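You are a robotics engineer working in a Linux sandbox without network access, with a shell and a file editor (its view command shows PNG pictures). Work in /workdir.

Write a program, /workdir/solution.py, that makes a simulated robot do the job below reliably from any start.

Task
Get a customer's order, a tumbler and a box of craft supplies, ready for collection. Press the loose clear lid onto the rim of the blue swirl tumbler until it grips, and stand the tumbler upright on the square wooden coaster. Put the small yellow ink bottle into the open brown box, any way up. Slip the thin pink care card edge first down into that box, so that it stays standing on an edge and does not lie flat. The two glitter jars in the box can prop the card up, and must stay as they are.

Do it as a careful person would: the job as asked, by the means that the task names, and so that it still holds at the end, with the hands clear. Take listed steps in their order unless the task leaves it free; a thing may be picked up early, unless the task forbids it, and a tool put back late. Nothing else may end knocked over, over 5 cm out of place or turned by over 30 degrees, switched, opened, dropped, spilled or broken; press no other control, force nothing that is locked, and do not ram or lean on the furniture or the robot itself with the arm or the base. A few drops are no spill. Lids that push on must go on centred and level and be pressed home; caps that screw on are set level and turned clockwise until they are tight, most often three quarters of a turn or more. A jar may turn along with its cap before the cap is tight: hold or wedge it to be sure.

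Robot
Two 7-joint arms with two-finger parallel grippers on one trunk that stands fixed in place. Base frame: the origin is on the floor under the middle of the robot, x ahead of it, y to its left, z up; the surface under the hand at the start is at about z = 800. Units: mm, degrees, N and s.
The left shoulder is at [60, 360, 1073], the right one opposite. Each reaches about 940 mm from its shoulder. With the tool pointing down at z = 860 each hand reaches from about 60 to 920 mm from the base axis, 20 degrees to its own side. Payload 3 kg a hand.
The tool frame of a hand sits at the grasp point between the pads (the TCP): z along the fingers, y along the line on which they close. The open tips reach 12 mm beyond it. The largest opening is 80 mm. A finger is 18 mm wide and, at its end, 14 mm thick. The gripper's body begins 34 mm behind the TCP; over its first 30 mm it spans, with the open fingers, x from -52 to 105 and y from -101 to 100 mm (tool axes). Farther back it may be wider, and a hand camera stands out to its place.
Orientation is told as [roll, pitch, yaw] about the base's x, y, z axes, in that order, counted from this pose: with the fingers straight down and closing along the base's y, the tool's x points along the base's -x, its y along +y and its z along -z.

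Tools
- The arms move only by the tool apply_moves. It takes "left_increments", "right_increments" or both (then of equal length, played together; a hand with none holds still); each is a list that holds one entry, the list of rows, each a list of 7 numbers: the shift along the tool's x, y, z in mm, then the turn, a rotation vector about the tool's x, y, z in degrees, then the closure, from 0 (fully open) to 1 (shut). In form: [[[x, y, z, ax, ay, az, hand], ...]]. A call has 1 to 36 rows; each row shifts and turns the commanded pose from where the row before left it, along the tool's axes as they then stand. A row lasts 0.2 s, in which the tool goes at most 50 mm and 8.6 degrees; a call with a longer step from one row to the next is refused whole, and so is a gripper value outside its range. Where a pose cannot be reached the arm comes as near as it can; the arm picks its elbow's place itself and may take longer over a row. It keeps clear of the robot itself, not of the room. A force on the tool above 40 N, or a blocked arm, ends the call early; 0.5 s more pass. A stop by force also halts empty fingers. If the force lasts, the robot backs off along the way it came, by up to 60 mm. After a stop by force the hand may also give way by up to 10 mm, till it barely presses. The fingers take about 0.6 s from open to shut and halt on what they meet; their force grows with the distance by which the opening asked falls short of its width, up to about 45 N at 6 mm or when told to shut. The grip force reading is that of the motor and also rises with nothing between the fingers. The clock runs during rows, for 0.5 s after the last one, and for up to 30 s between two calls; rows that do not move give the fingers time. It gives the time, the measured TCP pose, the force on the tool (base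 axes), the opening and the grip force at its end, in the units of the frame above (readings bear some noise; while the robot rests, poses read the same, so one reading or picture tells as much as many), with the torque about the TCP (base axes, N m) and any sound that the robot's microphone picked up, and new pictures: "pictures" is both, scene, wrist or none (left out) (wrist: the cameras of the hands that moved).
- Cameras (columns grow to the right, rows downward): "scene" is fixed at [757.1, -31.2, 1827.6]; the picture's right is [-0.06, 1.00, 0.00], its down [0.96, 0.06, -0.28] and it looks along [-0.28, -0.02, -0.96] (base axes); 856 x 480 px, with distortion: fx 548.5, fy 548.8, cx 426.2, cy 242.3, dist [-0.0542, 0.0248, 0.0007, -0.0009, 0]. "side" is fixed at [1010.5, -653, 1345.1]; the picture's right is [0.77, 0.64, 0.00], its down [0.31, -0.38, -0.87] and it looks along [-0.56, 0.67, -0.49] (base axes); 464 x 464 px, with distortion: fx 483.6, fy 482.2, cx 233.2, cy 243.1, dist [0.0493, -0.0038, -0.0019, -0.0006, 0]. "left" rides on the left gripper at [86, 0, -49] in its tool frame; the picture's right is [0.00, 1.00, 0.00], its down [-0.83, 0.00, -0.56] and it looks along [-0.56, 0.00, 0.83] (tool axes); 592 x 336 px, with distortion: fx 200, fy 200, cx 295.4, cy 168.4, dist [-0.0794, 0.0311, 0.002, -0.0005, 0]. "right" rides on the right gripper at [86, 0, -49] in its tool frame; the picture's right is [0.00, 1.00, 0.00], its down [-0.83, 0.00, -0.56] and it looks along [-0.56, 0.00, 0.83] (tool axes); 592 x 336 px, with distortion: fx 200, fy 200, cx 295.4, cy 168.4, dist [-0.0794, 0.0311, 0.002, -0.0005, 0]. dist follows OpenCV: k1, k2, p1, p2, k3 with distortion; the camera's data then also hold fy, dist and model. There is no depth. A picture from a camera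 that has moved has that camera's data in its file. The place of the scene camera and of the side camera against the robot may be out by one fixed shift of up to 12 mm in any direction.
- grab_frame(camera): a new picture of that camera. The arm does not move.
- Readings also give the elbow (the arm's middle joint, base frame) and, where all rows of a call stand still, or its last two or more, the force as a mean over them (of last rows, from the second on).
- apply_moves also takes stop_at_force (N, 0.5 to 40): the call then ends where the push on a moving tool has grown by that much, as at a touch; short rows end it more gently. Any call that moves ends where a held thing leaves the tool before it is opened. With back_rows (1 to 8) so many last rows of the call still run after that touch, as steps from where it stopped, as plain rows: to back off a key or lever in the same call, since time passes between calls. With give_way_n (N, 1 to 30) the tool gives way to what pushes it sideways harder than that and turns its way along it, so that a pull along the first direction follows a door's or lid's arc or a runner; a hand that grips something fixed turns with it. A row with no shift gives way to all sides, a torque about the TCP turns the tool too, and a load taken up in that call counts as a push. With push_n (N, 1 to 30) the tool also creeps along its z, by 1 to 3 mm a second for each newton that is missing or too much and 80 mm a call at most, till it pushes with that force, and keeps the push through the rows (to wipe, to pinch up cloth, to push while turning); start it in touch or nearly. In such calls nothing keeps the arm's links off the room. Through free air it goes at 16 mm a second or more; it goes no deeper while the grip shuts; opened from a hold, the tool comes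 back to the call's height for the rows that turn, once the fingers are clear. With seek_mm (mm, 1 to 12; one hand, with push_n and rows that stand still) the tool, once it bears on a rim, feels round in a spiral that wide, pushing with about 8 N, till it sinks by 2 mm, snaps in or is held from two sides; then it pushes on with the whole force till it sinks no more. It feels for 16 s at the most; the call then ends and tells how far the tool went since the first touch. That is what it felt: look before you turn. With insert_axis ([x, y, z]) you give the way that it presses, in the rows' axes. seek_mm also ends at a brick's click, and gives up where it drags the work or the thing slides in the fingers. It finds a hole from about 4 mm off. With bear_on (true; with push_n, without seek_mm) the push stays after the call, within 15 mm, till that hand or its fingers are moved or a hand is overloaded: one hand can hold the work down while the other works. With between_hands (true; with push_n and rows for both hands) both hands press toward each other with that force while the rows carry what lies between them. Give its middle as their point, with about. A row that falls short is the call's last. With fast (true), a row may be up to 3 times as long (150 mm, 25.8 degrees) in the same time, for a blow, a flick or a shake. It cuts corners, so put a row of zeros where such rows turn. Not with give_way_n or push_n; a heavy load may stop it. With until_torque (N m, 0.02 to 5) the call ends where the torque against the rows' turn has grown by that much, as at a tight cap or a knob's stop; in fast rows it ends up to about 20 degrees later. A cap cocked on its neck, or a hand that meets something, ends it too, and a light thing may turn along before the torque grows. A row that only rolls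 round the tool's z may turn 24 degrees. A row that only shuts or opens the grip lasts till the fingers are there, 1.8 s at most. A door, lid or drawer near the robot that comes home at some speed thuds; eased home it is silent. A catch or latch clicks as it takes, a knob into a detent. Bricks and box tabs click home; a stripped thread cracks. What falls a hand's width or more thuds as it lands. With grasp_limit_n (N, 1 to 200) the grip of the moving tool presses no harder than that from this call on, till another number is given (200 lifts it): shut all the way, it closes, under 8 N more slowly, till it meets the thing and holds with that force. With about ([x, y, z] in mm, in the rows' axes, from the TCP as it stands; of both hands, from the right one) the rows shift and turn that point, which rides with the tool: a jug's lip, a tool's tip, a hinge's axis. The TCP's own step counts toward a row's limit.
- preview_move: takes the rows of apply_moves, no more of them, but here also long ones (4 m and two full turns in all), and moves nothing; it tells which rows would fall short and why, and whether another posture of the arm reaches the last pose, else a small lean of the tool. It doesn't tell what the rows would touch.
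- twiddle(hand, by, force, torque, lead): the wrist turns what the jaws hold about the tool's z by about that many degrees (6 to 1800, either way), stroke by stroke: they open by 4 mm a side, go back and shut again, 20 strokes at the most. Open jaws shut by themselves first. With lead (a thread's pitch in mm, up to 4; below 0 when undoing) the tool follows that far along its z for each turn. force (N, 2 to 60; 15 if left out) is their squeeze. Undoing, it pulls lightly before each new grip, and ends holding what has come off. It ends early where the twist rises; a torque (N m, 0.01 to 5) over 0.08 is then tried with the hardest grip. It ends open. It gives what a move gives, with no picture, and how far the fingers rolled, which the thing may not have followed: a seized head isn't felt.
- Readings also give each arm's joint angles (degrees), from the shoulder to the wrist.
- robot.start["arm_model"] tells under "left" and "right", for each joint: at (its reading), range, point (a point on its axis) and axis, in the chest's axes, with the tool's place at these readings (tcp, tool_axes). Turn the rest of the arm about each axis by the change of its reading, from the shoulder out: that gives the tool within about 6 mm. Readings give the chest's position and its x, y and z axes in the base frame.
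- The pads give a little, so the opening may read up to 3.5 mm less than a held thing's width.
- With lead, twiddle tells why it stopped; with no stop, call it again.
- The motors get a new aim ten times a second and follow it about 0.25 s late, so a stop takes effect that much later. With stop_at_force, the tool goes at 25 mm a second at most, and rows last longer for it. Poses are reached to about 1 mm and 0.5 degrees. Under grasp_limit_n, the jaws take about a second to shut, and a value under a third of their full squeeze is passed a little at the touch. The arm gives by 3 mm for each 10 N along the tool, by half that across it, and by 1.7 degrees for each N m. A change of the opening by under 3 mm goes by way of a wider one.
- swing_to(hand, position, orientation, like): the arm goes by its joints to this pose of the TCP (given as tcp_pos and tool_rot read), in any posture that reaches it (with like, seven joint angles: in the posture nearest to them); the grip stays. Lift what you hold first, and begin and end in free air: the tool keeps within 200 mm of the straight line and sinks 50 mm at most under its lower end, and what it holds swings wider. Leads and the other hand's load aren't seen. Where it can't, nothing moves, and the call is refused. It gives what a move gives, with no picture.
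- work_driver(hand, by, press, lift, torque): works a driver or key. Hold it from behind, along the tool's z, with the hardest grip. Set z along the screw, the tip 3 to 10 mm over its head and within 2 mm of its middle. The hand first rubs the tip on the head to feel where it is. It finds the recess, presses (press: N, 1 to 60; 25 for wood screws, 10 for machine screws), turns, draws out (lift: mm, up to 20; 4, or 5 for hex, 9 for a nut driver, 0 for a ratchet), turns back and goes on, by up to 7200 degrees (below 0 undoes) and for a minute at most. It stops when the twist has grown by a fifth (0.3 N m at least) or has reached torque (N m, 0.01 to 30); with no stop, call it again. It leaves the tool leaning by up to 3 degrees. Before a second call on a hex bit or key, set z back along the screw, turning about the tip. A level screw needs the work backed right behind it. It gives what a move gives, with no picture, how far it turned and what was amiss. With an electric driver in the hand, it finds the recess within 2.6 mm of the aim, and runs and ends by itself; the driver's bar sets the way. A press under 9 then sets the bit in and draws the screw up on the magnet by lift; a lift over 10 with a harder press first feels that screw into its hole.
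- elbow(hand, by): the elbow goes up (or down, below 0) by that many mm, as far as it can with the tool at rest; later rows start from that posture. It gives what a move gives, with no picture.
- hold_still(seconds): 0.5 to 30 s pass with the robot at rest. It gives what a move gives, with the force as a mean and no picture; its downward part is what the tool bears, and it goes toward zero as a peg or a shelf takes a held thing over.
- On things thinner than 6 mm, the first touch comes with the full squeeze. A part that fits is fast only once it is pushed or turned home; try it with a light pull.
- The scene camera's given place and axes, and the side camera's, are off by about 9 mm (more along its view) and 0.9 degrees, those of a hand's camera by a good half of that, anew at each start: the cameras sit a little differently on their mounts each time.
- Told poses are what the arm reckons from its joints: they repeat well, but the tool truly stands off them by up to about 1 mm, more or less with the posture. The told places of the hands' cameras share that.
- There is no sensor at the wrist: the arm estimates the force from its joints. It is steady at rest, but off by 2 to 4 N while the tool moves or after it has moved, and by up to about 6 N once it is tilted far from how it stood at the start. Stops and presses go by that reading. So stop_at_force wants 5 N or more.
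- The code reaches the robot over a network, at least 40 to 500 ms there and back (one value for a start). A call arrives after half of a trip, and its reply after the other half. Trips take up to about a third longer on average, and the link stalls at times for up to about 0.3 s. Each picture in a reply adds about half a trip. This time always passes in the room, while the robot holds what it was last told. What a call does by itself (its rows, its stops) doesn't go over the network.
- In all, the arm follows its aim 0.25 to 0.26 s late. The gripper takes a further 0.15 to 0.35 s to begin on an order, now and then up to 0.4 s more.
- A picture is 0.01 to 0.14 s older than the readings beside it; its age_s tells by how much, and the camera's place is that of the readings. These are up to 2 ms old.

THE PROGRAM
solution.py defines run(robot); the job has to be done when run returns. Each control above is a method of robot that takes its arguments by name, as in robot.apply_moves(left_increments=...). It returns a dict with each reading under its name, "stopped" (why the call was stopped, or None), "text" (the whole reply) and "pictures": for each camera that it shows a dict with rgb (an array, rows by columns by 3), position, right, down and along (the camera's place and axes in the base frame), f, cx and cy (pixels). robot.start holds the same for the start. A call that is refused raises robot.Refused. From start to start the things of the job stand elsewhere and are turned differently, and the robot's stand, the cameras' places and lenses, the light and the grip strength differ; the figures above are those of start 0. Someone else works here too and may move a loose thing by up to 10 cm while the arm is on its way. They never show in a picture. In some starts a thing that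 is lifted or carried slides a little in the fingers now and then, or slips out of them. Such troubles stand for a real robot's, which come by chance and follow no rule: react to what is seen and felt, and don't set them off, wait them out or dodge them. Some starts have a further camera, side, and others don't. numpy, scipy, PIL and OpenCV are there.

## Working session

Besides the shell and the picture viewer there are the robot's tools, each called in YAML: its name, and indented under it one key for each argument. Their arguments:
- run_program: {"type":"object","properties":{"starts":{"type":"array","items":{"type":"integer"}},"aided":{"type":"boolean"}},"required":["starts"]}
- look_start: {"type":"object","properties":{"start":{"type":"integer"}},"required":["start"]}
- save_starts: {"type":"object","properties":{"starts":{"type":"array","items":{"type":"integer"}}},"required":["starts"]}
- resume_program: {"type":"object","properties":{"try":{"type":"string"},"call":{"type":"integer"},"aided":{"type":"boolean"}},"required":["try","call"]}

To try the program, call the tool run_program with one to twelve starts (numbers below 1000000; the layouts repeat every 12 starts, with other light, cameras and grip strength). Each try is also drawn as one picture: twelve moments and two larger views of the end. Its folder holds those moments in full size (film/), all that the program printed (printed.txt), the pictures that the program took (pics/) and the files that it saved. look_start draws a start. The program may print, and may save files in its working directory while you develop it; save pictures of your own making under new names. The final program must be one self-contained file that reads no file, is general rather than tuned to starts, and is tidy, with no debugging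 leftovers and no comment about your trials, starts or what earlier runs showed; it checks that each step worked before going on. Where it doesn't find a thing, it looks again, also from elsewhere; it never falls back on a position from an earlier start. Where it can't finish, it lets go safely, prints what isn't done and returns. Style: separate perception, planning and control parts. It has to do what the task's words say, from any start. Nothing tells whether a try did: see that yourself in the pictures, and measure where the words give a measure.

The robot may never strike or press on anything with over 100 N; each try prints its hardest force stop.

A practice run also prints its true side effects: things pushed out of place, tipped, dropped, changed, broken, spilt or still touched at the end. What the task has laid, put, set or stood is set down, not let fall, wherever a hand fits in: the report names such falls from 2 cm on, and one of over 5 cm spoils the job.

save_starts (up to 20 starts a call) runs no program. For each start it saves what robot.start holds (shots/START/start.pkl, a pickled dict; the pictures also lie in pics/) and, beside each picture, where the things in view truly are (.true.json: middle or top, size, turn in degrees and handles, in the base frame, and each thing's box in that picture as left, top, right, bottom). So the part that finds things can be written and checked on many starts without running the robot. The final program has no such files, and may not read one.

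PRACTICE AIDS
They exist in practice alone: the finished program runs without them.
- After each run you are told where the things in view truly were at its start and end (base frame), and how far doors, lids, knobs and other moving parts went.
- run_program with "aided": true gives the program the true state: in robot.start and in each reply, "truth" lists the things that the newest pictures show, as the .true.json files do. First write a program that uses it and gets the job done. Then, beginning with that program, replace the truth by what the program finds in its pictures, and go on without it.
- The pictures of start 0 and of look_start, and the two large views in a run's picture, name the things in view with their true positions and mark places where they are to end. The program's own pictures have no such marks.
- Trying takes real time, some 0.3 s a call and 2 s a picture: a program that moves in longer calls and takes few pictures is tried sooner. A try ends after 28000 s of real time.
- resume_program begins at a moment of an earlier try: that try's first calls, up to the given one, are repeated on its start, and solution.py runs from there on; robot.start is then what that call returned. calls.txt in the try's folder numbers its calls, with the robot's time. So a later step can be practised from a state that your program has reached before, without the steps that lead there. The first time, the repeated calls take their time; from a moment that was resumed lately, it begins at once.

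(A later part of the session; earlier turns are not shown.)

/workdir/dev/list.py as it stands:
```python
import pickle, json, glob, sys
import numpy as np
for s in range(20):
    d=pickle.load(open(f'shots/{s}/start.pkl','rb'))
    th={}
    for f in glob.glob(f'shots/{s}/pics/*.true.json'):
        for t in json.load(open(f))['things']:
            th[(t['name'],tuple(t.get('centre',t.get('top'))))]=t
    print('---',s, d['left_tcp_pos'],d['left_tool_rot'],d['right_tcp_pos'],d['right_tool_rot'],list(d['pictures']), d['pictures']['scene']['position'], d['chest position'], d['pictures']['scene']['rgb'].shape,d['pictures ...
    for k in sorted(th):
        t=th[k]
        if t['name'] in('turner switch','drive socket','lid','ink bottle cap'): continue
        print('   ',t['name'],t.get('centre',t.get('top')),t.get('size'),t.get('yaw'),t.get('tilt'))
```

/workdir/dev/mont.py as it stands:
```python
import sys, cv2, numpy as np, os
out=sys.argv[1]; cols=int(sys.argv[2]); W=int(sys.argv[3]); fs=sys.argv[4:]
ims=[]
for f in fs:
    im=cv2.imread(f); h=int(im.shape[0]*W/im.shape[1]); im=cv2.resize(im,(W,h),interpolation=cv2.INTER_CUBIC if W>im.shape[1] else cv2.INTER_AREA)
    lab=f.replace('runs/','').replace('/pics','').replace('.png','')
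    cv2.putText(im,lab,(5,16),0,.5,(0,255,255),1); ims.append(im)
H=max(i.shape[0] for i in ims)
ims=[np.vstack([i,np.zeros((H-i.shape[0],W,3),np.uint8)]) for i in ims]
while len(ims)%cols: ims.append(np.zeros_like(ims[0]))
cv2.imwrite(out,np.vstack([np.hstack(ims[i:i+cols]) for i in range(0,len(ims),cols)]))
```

```bash
cd /workdir; cat solution.py; python dev/list.py; ls shots/0 shots/0/pics; cat shots/0/pics/000_scene.true.json | head -150
```

```text
import numpy as np, pickle, time
from scipy.spatial.transform import Rotation as Rot
np.set_printoptions(precision=1,suppress=True,linewidth=200)
R0=np.diag([-1.,1,-1])
def rpy(r,p,y): return Rot.from_euler('xyz',[r,p,y],degrees=True).as_matrix()@R0
def torpy(R): return Rot.from_matrix(R@R0).as_euler('xyz',degrees=True)
class Arm:
    def __init__(s,robot,side):
        s.robot=robot; s.side=side; s.grip=0.; s.take(robot.start); s.cp,s.cR=s.p,s.R
        s.grip=1-robot.start[side+'_width']/80 if robot.start[side+'_grip_force']<3 else 1
        s.grip=min(1,max(0,s.grip))
    def take(s,r):
        s.r=r; s.p=np.array(r[s.side+'_tcp_pos']); s.R=rpy(*r[s.side+'_tool_rot']); s.w=r[s.side+'_width']; s.f=np.array(r[s.side+'_force']); s.q=r[s.side+'_joint angles']
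    def rows(s,p,R,step=40,ang=7):
        p=np.array(p,float); w=Rot.from_matrix(s.cR.T@R).as_rotvec()
        n=int(max(1,np.ceil(np.linalg.norm(p-s.cp)/step),np.ceil(np.degrees(np.linalg.norm(w))/ang)))
        out=[];Rc=s.cR
        for i in range(n):
            out.append([*map(float,Rc.T@(p-s.cp)/n),*map(float,np.degrees(w)/n),float(s.grip)]); Rc=Rc@Rot.from_rotvec(w/n).as_matrix()
        return out
    def call(s,rows,**kw):
        r=s.robot.apply_moves(**{s.side+'_increments':[rows]},**kw); s.take(r)
        for w in rows:
            s.cp=s.cp+s.cR@w[:3]; s.cR=s.cR@Rot.from_rotvec(w[3:6],degrees=True).as_matrix()
        if r['stopped'] or 'push_n' in kw or 'out of reach' in r['text']: s.cp,s.cR=s.p,s.R
        s.show(); return r
    def show(s):
        r=s.r; print(s.side,'t',r['time_s'],s.p,'err',s.p-s.cp,r[s.side+'_tool_rot'],'F',s.f,'w',s.w,r[s.side+'_grip_force'],'q',np.round(s.q).astype(int))
        for l in r['text'].split('\n'):
            if not l.startswith(('left_','right_','chest','time_s','left joints','right joints')): print('     >',l)
    def move(s,p,R=None,step=40,ang=7,**kw):
        rows=s.rows(p,s.cR if R is None else R,step,ang)
        while len(rows)>36:
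            s.call(rows[:36]); rows=rows[36:]
        return s.call(rows,**kw)
    def setw(s,w,**kw):
        s.grip=1-w/80
        return s.call([[0,0,0,0,0,0,s.grip]],**kw)
    def still(s,n=3,**kw): return s.call([[0,0,0,0,0,0,s.grip]]*n,**kw)
    def swing(s,p,R,like=None):
        kw={} if like is None else {'like':list(map(float,like))}
        r=s.robot.swing_to(hand=s.side,position=list(map(float,p)),orientation=list(map(float,torpy(R))),**kw); s.take(r); s.cp,s.cR=np.array(p,float),R; s.show(); return r
def truth(r,name):
    for t in r.get('truth',[]):
        if t['name']==name: return t
def tr(r,name):
    t=truth(r,name)
    print('   TRUE',name,t and (t['centre'],t['yaw'],t['tilt'],t['foot_top_z']))
    return t
def level(head):
    z=np.array([np.cos(np.radians(head)),np.sin(np.radians(head)),0]); y=np.array([0,0,1.]); return np.c_[np.cross(y,z),y,z]
def run(robot):
    A=Arm(robot,'right'); A.grip=1; D=rpy(0,0,0)
    for dx,dy in ((1,0),(2,0),(3,0),(4,0),(0,2),(0,3),(0,4),(-3,0),(6,0)):
        print('==',dx,dy)
        p=np.array([539+dx,-324+dy,1043.])
        A.move(p,D); A.move(p+(p-A.p)*.7,D)
        A.move(A.cp*[1,1,0]+[0,0,1026],D,step=1,stop_at_force=5); tr(A.r,'tumbler lid'); tr(A.r,'blue swirl tumbler')
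        A.move(A.cp*[1,1,0]+[0,0,1043],D,step=4); tr(A.r,'tumbler lid')
--- 0 [621.0, 155.0, 1156.8] [0.0, 0.0, 0.0] [515.1, -336.9, 1233.9] [0.0, 0.0, 0.0] ['scene', 'right', 'left', 'side'] [ 757.1  -31.2 1827.6] [-0.1, -0.1, 1073.1] (480, 856, 3) (336, 592, 3) 200.0
    blue swirl tumbler [591.0, -220.0, 908.0] [74.0, 74.0, 217.0] 148.0 0
    care card [620.0, -3.0, 801.0] [127.0, 76.0, 2.0] -179.0 0
    gift carton [750.0, 0.0, 804.0] [244.0, 94.0] -90.0 None
    glitter jar [750.0, -45.0, 847.0] [44.0, 44.0, 86.0] -90.0 0
    glitter jar [750.0, 45.0, 847.0] [44.0, 44.0, 86.0] -90.0 0
    packing box [750.0, 0.0, 844.0] [250.0, 100.0, 88.0] -90.0 0
    tumbler lid [590.0, -100.0, 807.0] [75.0, 73.0, 15.0] -90.0 0
    turner arm [950.0, 95.0, 896.0] [65.0, 65.0, 334.0] 90.0 90
    wooden coaster [719.0, -238.0, 806.0] [100.0, 100.0, 12.0] -3.0 0
    yellow ink bottle [670.0, 240.0, 843.0] [29.0, 29.0, 86.0] 0.0 0
--- 1 [565.2, 275.3, 1204.9] [0.0, 0.0, 0.0] [503.8, -202.0, 1211.2] [-0.1, 0.0, 0.0] ['scene', 'right', 'left', 'side'] [ 641.4  -86.2 1999.6] [0.1, -0.1, 1073.0] (480, 856, 3) (336, 592, 3) 200.0
    blue swirl tumbler [525.0, 62.0, 908.0] [74.0, 74.0, 217.0] 29.0 0
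    care card [470.0, 257.0, 801.0] [127.0, 76.0, 2.0] 134.0 0
    gift carton [650.0, 50.0, 804.0] [244.0, 94.0] -90.0 None
    glitter jar [650.0, 95.0, 847.0] [44.0, 44.0, 86.0] -90.0 0
    packing box [650.0, 50.0, 844.0] [250.0, 100.0, 88.0] -90.0 0
    tumbler lid [490.0, -50.0, 807.0] [75.0, 73.0, 15.0] -90.0 0
    wooden coaster [940.0, -269.0, 806.0] [100.0, 100.0, 12.0] -126.0 0
    yellow ink bottle [570.0, 290.0, 843.0] [29.0, 29.0, 86.0] 0.0 0
--- 2 [579.6, 129.0, 1185.6] [0.0, 0.0, -0.1] [472.1, -243.2, 1183.6] [0.0, 0.1, 0.0] ['scene', 'right', 'left', 'side'] [ 518.  -399.7 1832.6] [0.1, -0.0, 1072.8] (480, 856, 3) (336, 592, 3) 200.0
    blue swirl tumbler [493.0, -403.0, 908.0] [74.0, 74.0, 217.0] 43.0 0
    care card [490.0, 187.0, 801.0] [127.0, 76.0, 2.0] -97.0 0
    gift carton [700.0, 0.0, 804.0] [244.0, 94.0] -90.0 None
    glitter jar [700.0, -45.0, 847.0] [44.0, 44.0, 86.0] -90.0 0
    glitter jar [700.0, 45.0, 847.0] [44.0, 44.0, 86.0] -90.0 0
    packing box [700.0, 0.0, 844.0] [250.0, 100.0, 88.0] -90.0 0
    tumbler lid [540.0, -100.0, 807.0] [75.0, 73.0, 15.0] -90.0 0
    turner arm [900.0, 95.0, 896.0] [65.0, 65.0, 334.0] 90.0 90
    wooden coaster [544.0, -240.0, 806.0] [100.0, 100.0, 12.0] -9.0 0
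    yellow ink bottle [620.0, 240.0, 843.0] [29.0, 29.0, 86.0] 0.0 0
--- 3 [567.7, 146.3, 1169.3] [0.0, 0.0, 0.0] [430.0, -288.5, 1246.5] [-0.1, 0.0, -0.1] ['scene', 'right', 'left', 'side'] [ 697.1 -432.6 2227.7] [-0.2, 0.1, 1072.9] (480, 856, 3) (336, 592, 3) 200.0
    blue swirl tumbler [546.0, -286.0, 908.0] [74.0, 74.0, 217.0] 21.0 0
    care card [505.0, 120.0, 801.0] [127.0, 76.0, 2.0] 18.0 0
    gift carton [700.0, -50.0, 804.0] [244.0, 94.0] -90.0 None
    glitter jar [700.0, -95.0, 847.0] [44.0, 44.0, 86.0] -90.0 0
    glitter jar [700.0, -5.0, 847.0] [44.0, 44.0, 86.0] -90.0 0
    packing box [700.0, -50.0, 844.0] [250.0, 100.0, 88.0] -90.0 0
    wooden coaster [634.0, -449.0, 806.0] [100.0, 100.0, 12.0] -140.0 0
    yellow ink bottle [620.0, 190.0, 843.0] [29.0, 29.0, 86.0] 0.0 0
--- 4 [617.8, 235.4, 1230.0] [0.0, 0.0, 0.0] [574.8, -234.4, 1248.3] [0.0, 0.0, 0.0] ['scene', 'right', 'left', 'side'] [ 535.9   98.  1857.6] [0.1, 0.0, 1072.9] (480, 856, 3) (336, 592, 3) 200.0
    blue swirl tumbler [539.0, -324.0, 908.0] [74.0, 74.0, 217.0] -177.0 0
    care card [560.0, 140.0, 801.0] [127.0, 76.0, 2.0] -66.0 0
    gift carton [700.0, 50.0, 804.0] [244.0, 94.0] -90.0 None
    glitter jar [700.0, 95.0, 847.0] [44.0, 44.0, 86.0] -90.0 0
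    packing box [700.0, 50.0, 844.0] [250.0, 100.0, 88.0] -90.0 0
    wooden coaster [654.0, -236.0, 806.0] [100.0, 100.0, 12.0] -85.0 0
    yellow ink bottle [620.0, 290.0, 843.0] [29.0, 29.0, 86.0] 0.0 0
--- 5 [518.5, 234.1, 1239.5] [0.0, 0.0, -0.1] [620.9, -276.6, 1223.3] [0.0, 0.0, 0.0] ['scene', 'right', 'left', 'side'] [ 446.    25.  1864.9] [0.2, -0.0, 1073.1] (480, 856, 3) (336, 592, 3) 200.0
    blue ink bottle [761.0, -358.0, 843.0] [29.0, 29.0, 86.0] -70.0 0
    blue swirl tumbler [620.0, -150.0, 908.0] [74.0, 74.0, 217.0] -90.0 0
    care card [519.0, 203.0, 801.0] [127.0, 76.0, 2.0] 141.0 0
    gift carton [700.0, 50.0, 804.0] [244.0, 94.0] -90.0 None
    packing box [700.0, 50.0, 844.0] [250.0, 100.0, 88.0] -90.0 0
    teal ink bottle [761.0, -301.0, 843.0] [29.0, 29.0, 86.0] -71.0 0
    white ink bottle [765.0, -246.0, 843.0] [29.0, 29.0, 86.0] -86.0 0
    wooden coaster [589.0, -285.0, 806.0] [100.0, 100.0, 12.0] -28.0 0
    yellow ink bottle [620.0, 290.0, 843.0] [29.0, 29.0, 86.0] 0.0 0
--- 6 [544.4, 127.5, 1255.1] [0.0, 0.1, 0.1] [480.5, -292.2, 1153.0] [0.0, 0.0, 0.0] ['scene', 'right', 'left', 'side'] [ 541.7 -155.1 1915. ] [0.1, -0.1, 1072.9] (480, 856, 3) (336, 592, 3) 200.0
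    blue swirl tumbler [499.0, -282.0, 908.0] [74.0, 74.0, 217.0] -44.0 0
    care card [508.0, 241.0, 801.0] [127.0, 76.0, 2.0] 144.0 0
    gift carton [700.0, 0.0, 804.0] [244.0, 94.0] -90.0 None
    packing box [700.0, 0.0, 844.0] [250.0, 100.0, 88.0] -90.0 0
    teal ink bottle [761.0, -351.0, 843.0] [29.0, 29.0, 86.0] -71.0 0
    tumbler lid [540.0, -100.0, 807.0] [75.0, 73.0, 15.0] -90.0 0
    white ink bottle [765.0, -296.0, 843.0] [29.0, 29.0, 86.0] -86.0 0
    wooden coaster [650.0, -321.0, 806.0] [100.0, 100.0, 12.0] -19.0 0
    yellow ink bottle [620.0, 240.0, 843.0] [29.0, 29.0, 86.0] 0.0 0
--- 7 [640.3, 154.1, 1233.9] [0.0, 0.0, 0.0] [460.5, -265.6, 1178.4] [0.0, 0.1, -0.1] ['scene', 'right', 'left', 'side'] [ 482.  -342.2 1938.4] [-0.2, 0.1, 1073.0] (480, 856, 3) (336, 592, 3) 200.0
    blue swirl tumbler [592.0, -340.0, 908.0] [74.0, 74.0, 217.0] -3.0 0
    care card [552.0, 242.0, 801.0] [127.0, 76.0, 2.0] -30.0 0
    gift carton [750.0, -50.0, 804.0] [244.0, 94.0] -90.0 None
    glitter jar [750.0, -5.0, 847.0] [44.0, 44.0, 86.0] -90.0 0
    packing box [750.0, -50.0, 844.0] [250.0, 100.0, 88.0] -90.0 0
    tumbler lid [590.0, -150.0, 807.0] [75.0, 73.0, 15.0] -90.0 0
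    wooden coaster [714.0, -461.0, 806.0] [100.0, 100.0, 12.0] -164.0 0
    yellow ink bottle [670.0, 190.0, 843.0] [29.0, 29.0, 86.0] 0.0 0
--- 8 [609.1, 126.6, 1236.3] [0.1, 0.0, 0.1] [580.3, -284.3, 1255.2] [0.0, 0.0, 0.0] ['scene', 'right', 'left', 'side'] [ 249.  -180.8 1932.6] [-0.1, -0.2, 1073.0] (480, 856, 3) (336, 592, 3) 200.0
    blue swirl tumbler [522.0, -212.0, 908.0] [74.0, 74.0, 217.0] 38.0 0
    care card [513.0, 231.0, 801.0] [127.0, 76.0, 2.0] -47.0 0
    gift carton [700.0, 0.0, 804.0] [244.0, 94.0] -90.0 None
    glitter jar [700.0, -45.0, 847.0] [44.0, 44.0, 86.0] -90.0 0
    glitter jar [700.0, 45.0, 847.0] [44.0, 44.0, 86.0] -90.0 0
    packing box [700.0, 0.0, 844.0] [250.0, 100.0, 88.0] -90.0 0
    wooden coaster [657.0, -447.0, 806.0] [100.0, 100.0, 12.0] -123.0 0
    yellow ink bottle [620.0, 240.0, 843.0] [29.0, 29.0, 86.0] 0.0 0
--- 9 [641.3, 272.6, 1222.9] [0.0, 0.0, 0.0] [561.3, -306.8, 1160.4] [0.0, 0.0, 0.0] ['scene', 'right', 'left', 'side'] [ 800.6 -226.9 2144.7] [-0.2, 0.0, 1073.0] (480, 856, 3) (336, 592, 3) 200.0
    blue ink bottle [711.0, -358.0, 843.0] [29.0, 29.0, 86.0] -70.0 0
    blue swirl tumbler [560.0, -326.0, 908.0] [74.0, 74.0, 217.0] 163.0 0
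    care card [472.0, 180.0, 801.0] [127.0, 76.0, 2.0] -93.0 0
    gift carton [650.0, 50.0, 804.0] [244.0, 94.0] -90.0 None
    packing box [650.0, 50.0, 844.0] [250.0, 100.0, 88.0] -90.0 0
    teal ink bottle [711.0, -301.0, 843.0] [29.0, 29.0, 86.0] -71.0 0
    white ink bottle [715.0, -246.0, 843.0] [29.0, 29.0, 86.0] -86.0 0
    wooden coaster [478.0, -192.0, 806.0] [100.0, 100.0, 12.0] -122.0 0
    yellow ink bottle [570.0, 290.0, 843.0] [29.0, 29.0, 86.0] 0.0 0
--- 10 [607.8, 211.8, 1241.7] [0.0, 0.0, 0.0] [505.5, -230.9, 1237.6] [0.0, 0.0, -0.1] ['scene', 'right', 'left', 'side'] [ 670.1 -256.8 1842.3] [0.0, 0.0, 1072.9] (480, 856, 3) (336, 592, 3) 200.0
    blue swirl tumbler [540.0, -373.0, 908.0] [74.0, 74.0, 217.0] -26.0 0
    care card [552.0, 122.0, 801.0] [127.0, 76.0, 2.0] -45.0 0
    gift carton [700.0, 50.0, 804.0] [244.0, 94.0] -90.0 None
    glitter jar [700.0, 95.0, 847.0] [44.0, 44.0, 86.0] -90.0 0
    packing box [700.0, 50.0, 844.0] [250.0, 100.0, 88.0] -90.0 0
    wooden coaster [547.0, -171.0, 806.0] [100.0, 100.0, 12.0] 93.0 0
    yellow ink bottle [620.0, 290.0, 843.0] [29.0, 29.0, 86.0] 0.0 0
--- 11 [496.6, 151.3, 1219.5] [0.0, 0.0, 0.0] [539.8, -305.9, 1180.1] [0.0, 0.0, 0.0] ['scene', 'right', 'left', 'side'] [ 666.9 -260.4 1808.5] [0.0, -0.1, 1073.0] (480, 856, 3) (336, 592, 3) 200.0
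    blue ink bottle [761.0, -358.0, 843.0] [29.0, 29.0, 86.0] -70.0 0
    blue swirl tumbler [679.0, -314.0, 908.0] [74.0, 74.0, 217.0] 75.0 0
    care card [570.0, 119.0, 801.0] [127.0, 76.0, 2.0] 107.0 0
    packing box [700.0, 50.0, 844.0] [250.0, 100.0, 88.0] -90.0 0
    teal ink bottle [761.0, -301.0, 843.0] [29.0, 29.0, 86.0] -71.0 0
    white ink bottle [765.0, -246.0, 843.0] [29.0, 29.0, 86.0] -86.0 0
    wooden coaster [602.0, -178.0, 806.0] [100.0, 100.0, 12.0] -155.0 0
    yellow ink bottle [620.0, 290.0, 843.0] [29.0, 29.0, 86.0] 0.0 0
--- 12 [511.8, 180.7, 1180.0] [0.0, 0.0, 0.0] [537.0, -346.0, 1211.5] [0.0, 0.0, 0.0] ['scene', 'right', 'left', 'side'] [ 770.  -259.2 1792.1] [-0.0, 0.1, 1072.7] (480, 856, 3) (336, 592, 3) 200.0
    blue swirl tumbler [591.0, -220.0, 908.0] [74.0, 74.0, 217.0] 148.0 0
    care card [620.0, -3.0, 801.0] [127.0, 76.0, 2.0] -179.0 0
    gift carton [750.0, 0.0, 804.0] [244.0, 94.0] -90.0 None
    glitter jar [750.0, 45.0, 847.0] [44.0, 44.0, 86.0] -90.0 0
    packing box [750.0, 0.0, 844.0] [250.0, 100.0, 88.0] -90.0 0
    wooden coaster [719.0, -238.0, 806.0] [100.0, 100.0, 12.0] -3.0 0
    yellow ink bottle [670.0, 240.0, 843.0] [29.0, 29.0, 86.0] 0.0 0
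--- 13 [549.8, 261.9, 1165.1] [0.0, 0.1, 0.0] [536.6, -215.1, 1250.2] [0.0, 0.0, 0.0] ['scene', 'right', 'left', 'side'] [ 469.3 -171.9 1972.5] [-0.0, -0.0, 1072.9] (480, 856, 3) (336, 592, 3) 200.0
    blue swirl tumbler [525.0, 62.0, 908.0] [74.0, 74.0, 217.0] 29.0 0
    care card [470.0, 257.0, 801.0] [127.0, 76.0, 2.0] 134.0 0
    gift carton [650.0, 50.0, 804.0] [244.0, 94.0] -90.0 None
    glitter jar [650.0, 5.0, 847.0] [44.0, 44.0, 86.0] -90.0 0
    glitter jar [650.0, 95.0, 847.0] [44.0, 44.0, 86.0] -90.0 0
    mixing cup [715.0, 470.0, 833.0] [62.0, 60.0, 66.0] -94.0 0
    packing box [650.0, 50.0, 844.0] [250.0, 100.0, 88.0] -90.0 0
    wooden coaster [940.0, -269.0, 806.0] [100.0, 100.0, 12.0] -126.0 0
    yellow ink bottle [570.0, 290.0, 843.0] [29.0, 29.0, 86.0] 0.0 0
--- 14 [623.8, 136.8, 1229.8] [0.0, 0.0, 0.0] [489.7, -298.9, 1236.8] [0.0, 0.0, 0.0] ['scene', 'right', 'left', 'side'] [ 690.5 -342.5 2196.5] [0.0, -0.1, 1073.1] (480, 856, 3) (336, 592, 3) 200.0
    blue swirl tumbler [493.0, -403.0, 908.0] [74.0, 74.0, 217.0] 43.0 0
    care card [490.0, 187.0, 801.0] [127.0, 76.0, 2.0] -97.0 0
    gift carton [700.0, 0.0, 804.0] [244.0, 94.0] -90.0 None
    glitter jar [700.0, -45.0, 847.0] [44.0, 44.0, 86.0] -90.0 0
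    glitter jar [700.0, 45.0, 847.0] [44.0, 44.0, 86.0] -90.0 0
    packing box [700.0, 0.0, 844.0] [250.0, 100.0, 88.0] -90.0 0
    turner arm [900.0, 95.0, 896.0] [65.0, 65.0, 334.0] 90.0 90
    wooden coaster [544.0, -240.0, 806.0] [100.0, 100.0, 12.0] -9.0 0
    yellow ink bottle [620.0, 240.0, 843.0] [29.0, 29.0, 86.0] 0.0 0
--- 15 [548.0, 155.2, 1215.6] [-0.1, 0.0, 0.1] [574.0, -369.7, 1188.0] [0.0, 0.0, 0.0] ['scene', 'right', 'left', 'side'] [ 768.4 -287.4 1877. ] [-0.1, -0.2, 1073.0] (480, 856, 3) (336, 592, 3) 200.0
    blue ink bottle [761.0, -458.0, 843.0] [29.0, 29.0, 86.0] -70.0 0
    blue swirl tumbler [546.0, -286.0, 908.0] [74.0, 74.0, 217.0] 21.0 0
    care card [505.0, 120.0, 801.0] [127.0, 76.0, 2.0] 18.0 0
    gift carton [700.0, -50.0, 804.0] [244.0, 94.0] -90.0 None
    packing box [700.0, -50.0, 844.0] [250.0, 100.0, 88.0] -90.0 0
    teal ink bottle [761.0, -401.0, 843.0] [29.0, 29.0, 86.0] -71.0 0
    white ink bottle [765.0, -346.0, 843.0] [29.0, 29.0, 86.0] -86.0 0
    wooden coaster [634.0, -449.0, 806.0] [100.0, 100.0, 12.0] -140.0 0
    yellow ink bottle [620.0, 190.0, 843.0] [29.0, 29.0, 86.0] 0.0 0
--- 16 [548.8, 128.0, 1230.7] [0.0, 0.0, 0.0] [522.6, -220.9, 1171.6] [0.0, 0.0, 0.0] ['scene', 'right', 'left', 'side'] [ 784.  -330.3 2147.8] [-0.1, 0.0, 1073.0] (480, 856, 3) (336, 592, 3) 200.0
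    blue swirl tumbler [539.0, -324.0, 908.0] [74.0, 74.0, 217.0] -177.0 0
    care card [560.0, 140.0, 801.0] [127.0, 76.0, 2.0] -66.0 0
    gift carton [700.0, 50.0, 804.0] [244.0, 94.0] -90.0 None
    glitter jar [700.0, 95.0, 847.0] [44.0, 44.0, 86.0] -90.0 0
    packing box [700.0, 50.0, 844.0] [250.0, 100.0, 88.0] -90.0 0
    teal ink bottle [761.0, -301.0, 843.0] [29.0, 29.0, 86.0] -71.0 0
    tumbler lid [540.0, -50.0, 807.0] [75.0, 73.0, 15.0] -90.0 0
    white ink bottle [765.0, -246.0, 843.0] [29.0, 29.0, 86.0] -86.0 0
    wooden coaster [654.0, -236.0, 806.0] [100.0, 100.0, 12.0] -85.0 0
    yellow ink bottle [620.0, 290.0, 843.0] [29.0, 29.0, 86.0] 0.0 0
--- 17 [595.4, 230.6, 1175.8] [0.0, 0.0, -0.1] [565.4, -232.4, 1151.1] [0.0, 0.0, -0.1] ['scene', 'right', 'left', 'side'] [ 723.9   -7.3 1852.5] [0.0, 0.0, 1072.9] (480, 856, 3) (336, 592, 3) 200.0
    blue swirl tumbler [620.0, -150.0, 908.0] [74.0, 74.0, 217.0] -90.0 0
    care card [519.0, 203.0, 801.0] [127.0, 76.0, 2.0] 141.0 0
    gift carton [700.0, 50.0, 804.0] [244.0, 94.0] -90.0 None
    glitter jar [700.0, 95.0, 847.0] [44.0, 44.0, 86.0] -90.0 0
    packing box [700.0, 50.0, 844.0] [250.0, 100.0, 88.0] -90.0 0
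    teal ink bottle [761.0, -301.0, 843.0] [29.0, 29.0, 86.0] -71.0 0
    tumbler lid [540.0, -50.0, 807.0] [75.0, 73.0, 15.0] -90.0 0
    white ink bottle [765.0, -246.0, 843.0] [29.0, 29.0, 86.0] -86.0 0
    wooden coaster [589.0, -285.0, 806.0] [100.0, 100.0, 12.0] -29.0 0
    yellow ink bottle [620.0, 290.0, 843.0] [29.0, 29.0, 86.0] 0.0 0
--- 18 [464.4, 139.5, 1227.6] [0.0, 0.0, 0.0] [487.8, -263.3, 1155.7] [0.0, -0.1, 0.0] ['scene', 'right', 'left', 'side'] [ 713.8 -120.6 1893.7] [0.0, 0.2, 1073.1] (480, 856, 3) (336, 592, 3) 200.0
    blue swirl tumbler [499.0, -282.0, 908.0] [74.0, 74.0, 217.0] -44.0 0
    care card [508.0, 241.0, 801.0] [127.0, 76.0, 2.0] 144.0 0
    gift carton [700.0, 0.0, 804.0] [244.0, 94.0] -90.0 None
    glitter jar [700.0, -45.0, 847.0] [44.0, 44.0, 86.0] -90.0 0
    packing box [700.0, 0.0, 844.0] [250.0, 100.0, 88.0] -90.0 0
    teal ink bottle [761.0, -351.0, 843.0] [29.0, 29.0, 86.0] -71.0 0
    tumbler lid [540.0, -100.0, 807.0] [75.0, 73.0, 15.0] -90.0 0
    white ink bottle [765.0, -296.0, 843.0] [29.0, 29.0, 86.0] -86.0 0
    wooden coaster [650.0, -321.0, 806.0] [100.0, 100.0, 12.0] -19.0 0
    yellow ink bottle [620.0, 240.0, 843.0] [29.0, 29.0, 86.0] 0.0 0
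--- 19 [470.1, 120.2, 1251.6] [0.0, 0.0, 0.0] [465.9, -336.5, 1158.5] [0.0, 0.0, 0.0] ['scene', 'right', 'left', 'side'] [ 643.1  -60.  1968.6] [0.1, 0.0, 1073.0] (480, 856, 3) (336, 592, 3) 200.0
    blue swirl tumbler [592.0, -340.0, 908.0] [74.0, 74.0, 217.0] -3.0 0
    care card [552.0, 242.0, 801.0] [127.0, 76.0, 2.0] -30.0 0
    gift carton [750.0, -50.0, 804.0] [244.0, 94.0] -90.0 None
    packing box [750.0, -50.0, 844.0] [250.0, 100.0, 88.0] -90.0 0
    tumbler lid [590.0, -150.0, 807.0] [75.0, 73.0, 15.0] -90.0 0
    wooden coaster [714.0, -461.0, 806.0] [100.0, 100.0, 12.0] -164.0 0
    yellow ink bottle [670.0, 190.0, 843.0] [29.0, 29.0, 86.0] 0.0 0
shots/0:
pics
start.pkl

shots/0/pics:
000_left.json
000_left.png
000_left.true.json
000_right.json
000_right.png
000_right.true.json
000_scene.json
000_scene.png
000_scene.true.json
000_side.json
000_side.png
000_side.true.json
{"time_s": 0.0, "things": [{"name": "blue swirl tumbler", "centre": [591.0, -220.0, 908.0], "size": [74.0, 74.0, 217.0], "yaw": 148.0, "tilt": 0, "foot_top_z": [800.0, 1017.0], "box": [287, 267, 355, 334]}, {"name": "wooden coaster", "centre": [719.0, -238.0, 806.0], "size": [100.0, 100.0, 12.0], "yaw": -3.0, "tilt": 0, "foot_top_z": [800.0, 812.0], "box": [285, 353, 349, 415]}, {"name": "yellow ink bottle", "centre": [670.0, 240.0, 843.0], "size": [29.0, 29.0, 86.0], "yaw": 0.0, "tilt": 0, "foot_top_z": [800.0, 886.0], "box": [574, 363, 593, 381]}, {"name": "packing box", "centre": [750.0, 0.0, 844.0], "size": [250.0, 100.0, 88.0], "yaw": -90.0, "tilt": 0, "foot_top_z": [800.0, 888.0], "box": [371, 375, 527, 448]}, {"name": "care card", "centre": [620.0, -3.0, 801.0], "size": [127.0, 76.0, 2.0], "yaw": -179.0, "tilt": 0, "foot_top_z": [800.0, 802.0], "box": [428, 303, 472, 374]}, {"name":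 "gift carton", "top": [750.0, 0.0, 804.0], "size": [244.0, 94.0], "yaw": -90.0}, {"name": "ink bottle cap", "centre": [670.0, 240.0, 873.0], "size": [22.0, 21.0, 34.0], "yaw": 0.0, "tilt": 0, "foot_top_z": [856.0, 890.0], "box": [584, 364, 599, 378]}, {"name": "lid", "centre": [750.0, 45.0, 887.0], "size": [38.0, 38.0, 13.0], "yaw": -90.0, "tilt": 0, "foot_top_z": [880.0, 893.0], "box": [465, 401, 490, 425]}, {"name": "lid", "centre": [750.0, -45.0, 887.0], "size": [38.0, 38.0, 13.0], "yaw": -90.0, "tilt": 0, "foot_top_z": [880.0, 893.0], "box": [410, 396, 435, 421]}, {"name": "glitter jar", "centre": [750.0, 45.0, 847.0], "size": [44.0, 44.0, 86.0], "yaw": -90.0, "tilt": 0, "foot_top_z": [804.0, 890.0], "box": [461, 399, 485, 426]}, {"name": "glitter jar", "centre": [750.0, -45.0, 847.0], "size": [44.0, 44.0, 86.0], "yaw": -90.0, "tilt": 0, "foot_top_z": [804.0, 890.0], "box": [409, 396, 436, 423]}, {"name": "turner switch", "centre": [950.0, 304.0, 941.0], "handles": [[958.0, 304.0, 946.0]], "moves": "turns", "axis": [0.0, 1.0, 0.0], "pivot": [950.0, 304.0, 938.0], "now": -12.0, "shut_open": [-12.0, 12.0]}, {"name": "tumbler lid", "centre": [590.0, -100.0, 807.0], "size": [75.0, 73.0, 15.0], "yaw": -90.0, "tilt": 0, "foot_top_z": [800.0, 815.0], "box": [378, 297, 419, 338]}, {"name": "drive socket", "centre": [950.0, 253.0, 896.0], "moves": "turns", "axis": [0.0, -1.0, 0.0], "pivot": [950.0, 255.0, 896.0], "now": 0.0, "shut_open": [0.0, 360.0]}, {"name": "turner arm", "centre": [950.0, 95.0, 896.0], "size": [65.0, 65.0, 334.0], "yaw": 90.0, "tilt": 90, "foot_top_z": [863.0, 929.0]}]}
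```

View /workdir/dev/scenes0.png

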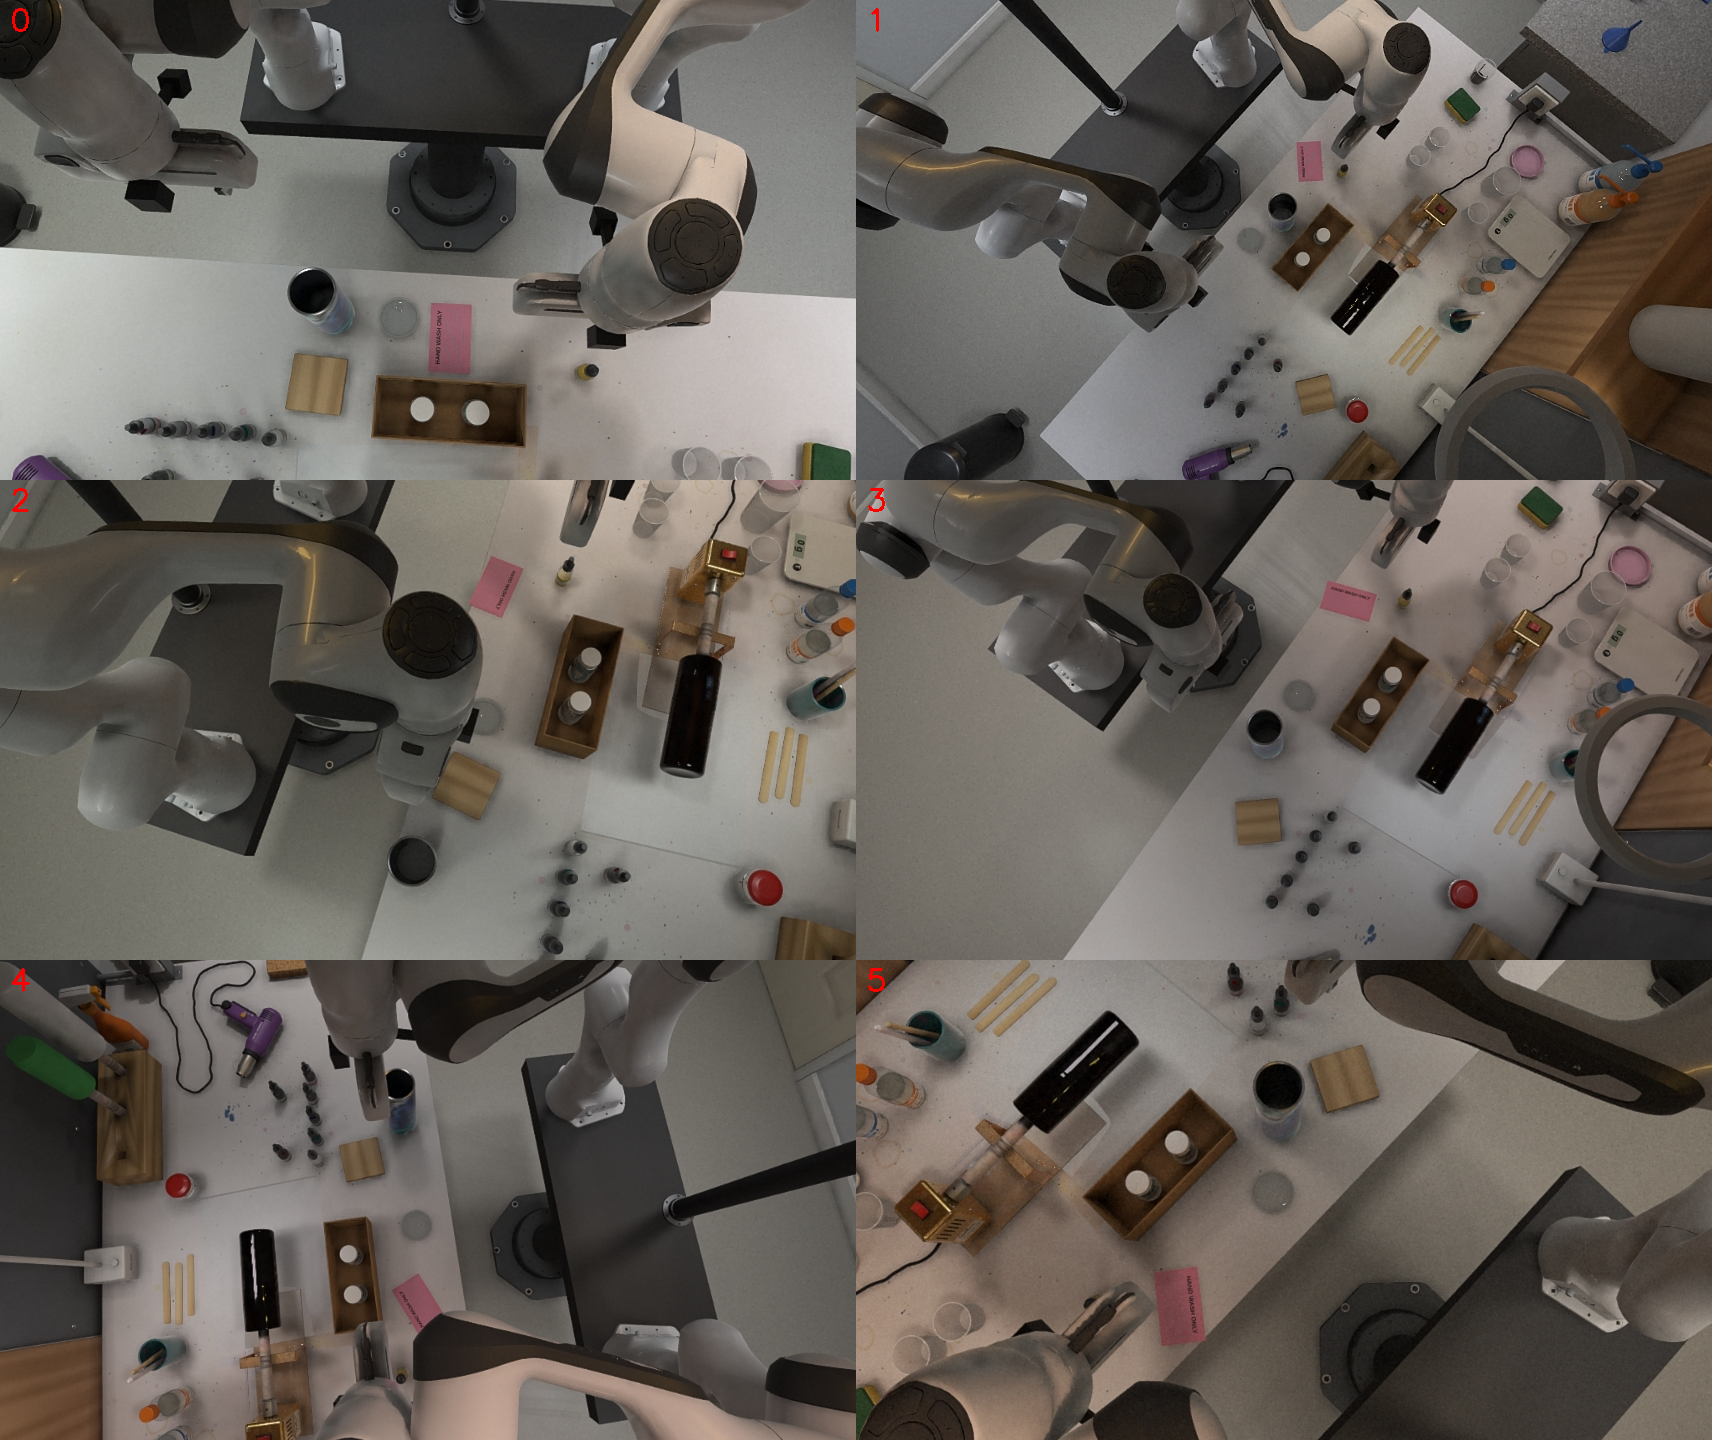

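```bash
cd /workdir; python dev/mont.py dev/m.png 3 592 shots/{0,1,2,3,5,7}/pics/000_{left,right}.png; python - <<'E'
import pickle,pprint
d=pickle.load(open('shots/0/start.pkl','rb'))
print(d.keys()); pprint.pprint(d['arm_model'],width=200,compact=True)
print({k:v for k,v in d['pictures']['left'].items() if k!='rgb'})
E
```

```text
dict_keys(['stopped', 'text', 'time_s', 'left_tcp_pos', 'left_tool_rot', 'left_force', 'left_ft_torque', 'left_width', 'left_grip_force', 'left_joint angles', 'left_elbow', 'right_tcp_pos', 'right_tool_rot', 'right_force', 'right_ft_torque', 'right_width', 'right_grip_force', 'right_joint angles', 'right_elbow', 'chest position', 'chest axes', 'pictures', 'arm_model'])
{'left': {'at': [15.43, 6.35, 4.93, 97.83, -0.56, 75.84, 20.45],
          'axis': [[0.0, 0.0, -1.0], [0.266, 0.964, 0.0], [-0.1066, 0.0294, -0.9939], [0.3473, 0.9377, -0.0095], [-0.9084, 0.339, 0.2446], [0.3496, 0.9369, 0.0], [0.0, 0.0, 1.0]],
          'point': [[60.0, 360.0, 0.0], [60.0, 360.0, 0.0], [93.7, 350.7, 314.1], [170.5, 322.1, 305.0], [538.6, 185.7, 291.0], [538.6, 185.7, 291.0], [621.0, 154.9, 184.0]],
          'range': [[-164.0, 164.0], [-99.0, 99.0], [-164.0, 164.0], [6.0, 174.0], [-164.0, 164.0], [-33.0, 179.0], [-209.0, 119.0]],
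          'slides': [False, False, False, False, False, False, False],
          'tcp': [621.0, 154.9, 84.0],
          'tool_axes': [[-1.0, 0.0002, 0.0], [0.0002, 1.0, 0.0], [0.0, 0.0, -1.0]]},
 'right': {'at': [1.85, -18.61, 0.9, 114.6, 0.31, 84.0, 2.69],
           'axis': [[0.0, 0.0, 1.0], [-0.0323, 0.9995, 0.0], [-0.319, -0.0103, 0.9477], [-0.0471, 0.9989, -0.005], [0.9935, 0.0463, -0.1043], [-0.0465, 0.9989, 0.0004], [0.0001, 0.0004, -1.0]],
           'point': [[60.0, -360.0, 0.0], [60.0, -360.0, 0.0], [-40.8, -363.3, 299.5], [37.3, -359.4, 325.8], [427.4, -340.8, 367.8], [427.4, -340.8, 367.8], [515.3, -336.7, 260.8]],
           'range': [[-164.0, 164.0], [-99.0, 99.0], [-164.0, 164.0], [6.0, 174.0], [-164.0, 164.0], [-33.0, 179.0], [-209.0, 119.0]],
           'slides': [False, False, False, False, False, False, False],
           'tcp': [515.3, -336.7, 160.8],
           'tool_axes': [[-1.0, 0.0004, -0.0001], [0.0004, 1.0, 0.0004], [0.0001, 0.0004, -1.0]]}}
{'position': array([ 534.8,  154.3, 1205.8]), 'right': array([ 1.2e-03,  1.0e+00, -9.0e-04]), 'down': array([ 8.283e-01, -5.000e-04,  5.603e-01]), 'along': array([ 0.5603, -0.0014, -0.8283]), 'f': 200.0, 'cx': 295.4, 'cy': 168.4, 'fy': 200.0, 'dist': array([-0.0794,  0.0311,  0.002 , -0.0005,  0.    ]), 'model': 'radial', 'age_s': 0.024}
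```

View /workdir/dev/m.png

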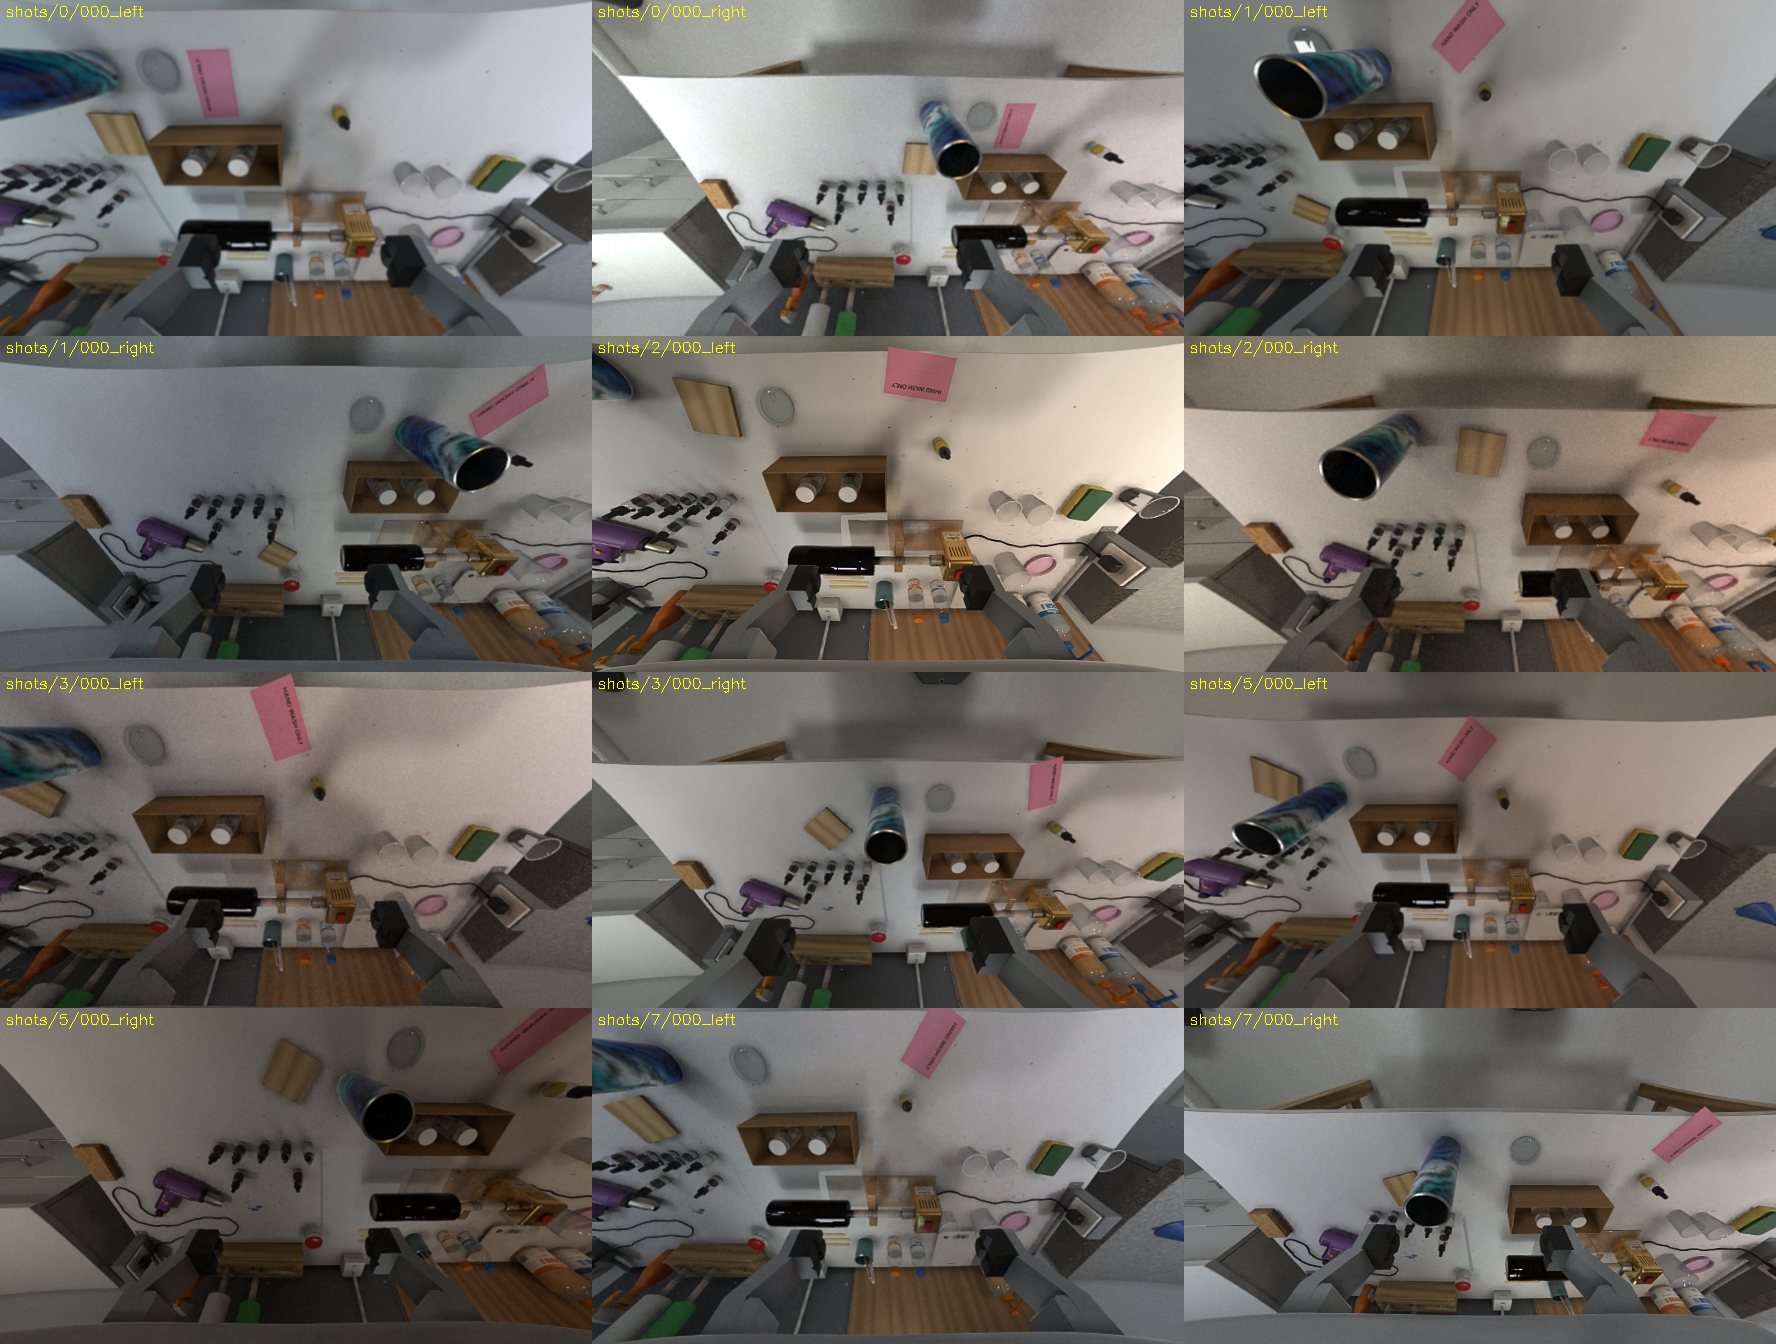

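```bash
cd /workdir; for r in runs/*; do echo $r $(ls $r/pics/*.png | xargs -n1 basename | tr '\n' ' '); done
```

```text
runs/002_start0 000_left.png 000_right.png 000_scene.png 000_side.png 001_right.png 004_right.png 005_right.png 005_scene.png 008_right.png 010_right.png 010_scene.png 011_right.png 013_left.png 015_left.png 016_left.png 017_left.png 019_left.png 019_scene.png 021_side.png
runs/003_start4 000_left.png 000_right.png 000_scene.png 000_side.png 003_left.png 005_left.png 006_left.png 009_left.png 010_left.png 012_left.png 014_left.png 015_left.png 015_scene.png 016_left.png 017_left.png 018_left.png 018_scene.png 021_left.png 021_scene.png 022_side.png 023_left.png 024_left.png 024_scene.png 028_left.png 028_scene.png 041_left.png 041_scene.png 042_side.png
runs/004_start4 000_left.png 000_right.png 000_scene.png 000_side.png 001_right.png 002_right.png 005_right.png 007_right.png 008_right.png 010_right.png 012_right.png 012_scene.png 013_right.png 013_scene.png 014_side.png 021_right.png 022_right.png 022_scene.png 024_right.png 024_scene.png 038_right.png 038_scene.png 039_side.png
runs/005_start4 043_side.png 048_right.png 049_right.png 051_right.png 051_scene.png 053_right.png 053_scene.png 054_right.png 054_scene.png 056_right.png 056_scene.png 061_left.png 062_left.png 064_left.png 065_left.png 066_left.png 066_scene.png 067_left.png 067_scene.png 069_left.png 069_scene.png 070_left.png 072_left.png 073_left.png 077_left.png 078_left.png 080_left.png 081_left.png 081_scene.png
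runs/006_start4 087_left.png 087_scene.png
runs/007_start4 128_left.png 129_left.png 139_left.png 141_left.png 145_left.png 145_scene.png 146_side.png 147_left.png 147_scene.png 148_left.png 149_left.png 150_left.png 150_scene.png 152_left.png 152_scene.png 153_side.png
runs/008_start4 156_side.png 158_left.png 158_scene.png 160_left.png 167_left.png 168_left.png 168_scene.png 169_left.png 169_scene.png 171_left.png 171_scene.png 172_side.png
runs/009_start4 157_side.png 160_left.png 160_scene.png 161_left.png 162_left.png 163_left.png 163_scene.png 164_left.png 164_scene.png 166_left.png 166_scene.png 167_side.png
runs/010_start4 157_side.png 160_left.png 161_left.png 163_left.png 164_left.png 166_left.png 166_scene.png 167_side.png
runs/011_start4 013_right.png 013_scene.png
```

```bash
cd /workdir; python dev/mont.py dev/m.png 3 592 runs/004_start4/pics/{001,002,005,007,008,010,012,013,021}_right.png runs/005_start4/pics/{061,062,067}_left.png
```

```text
(no output)
```

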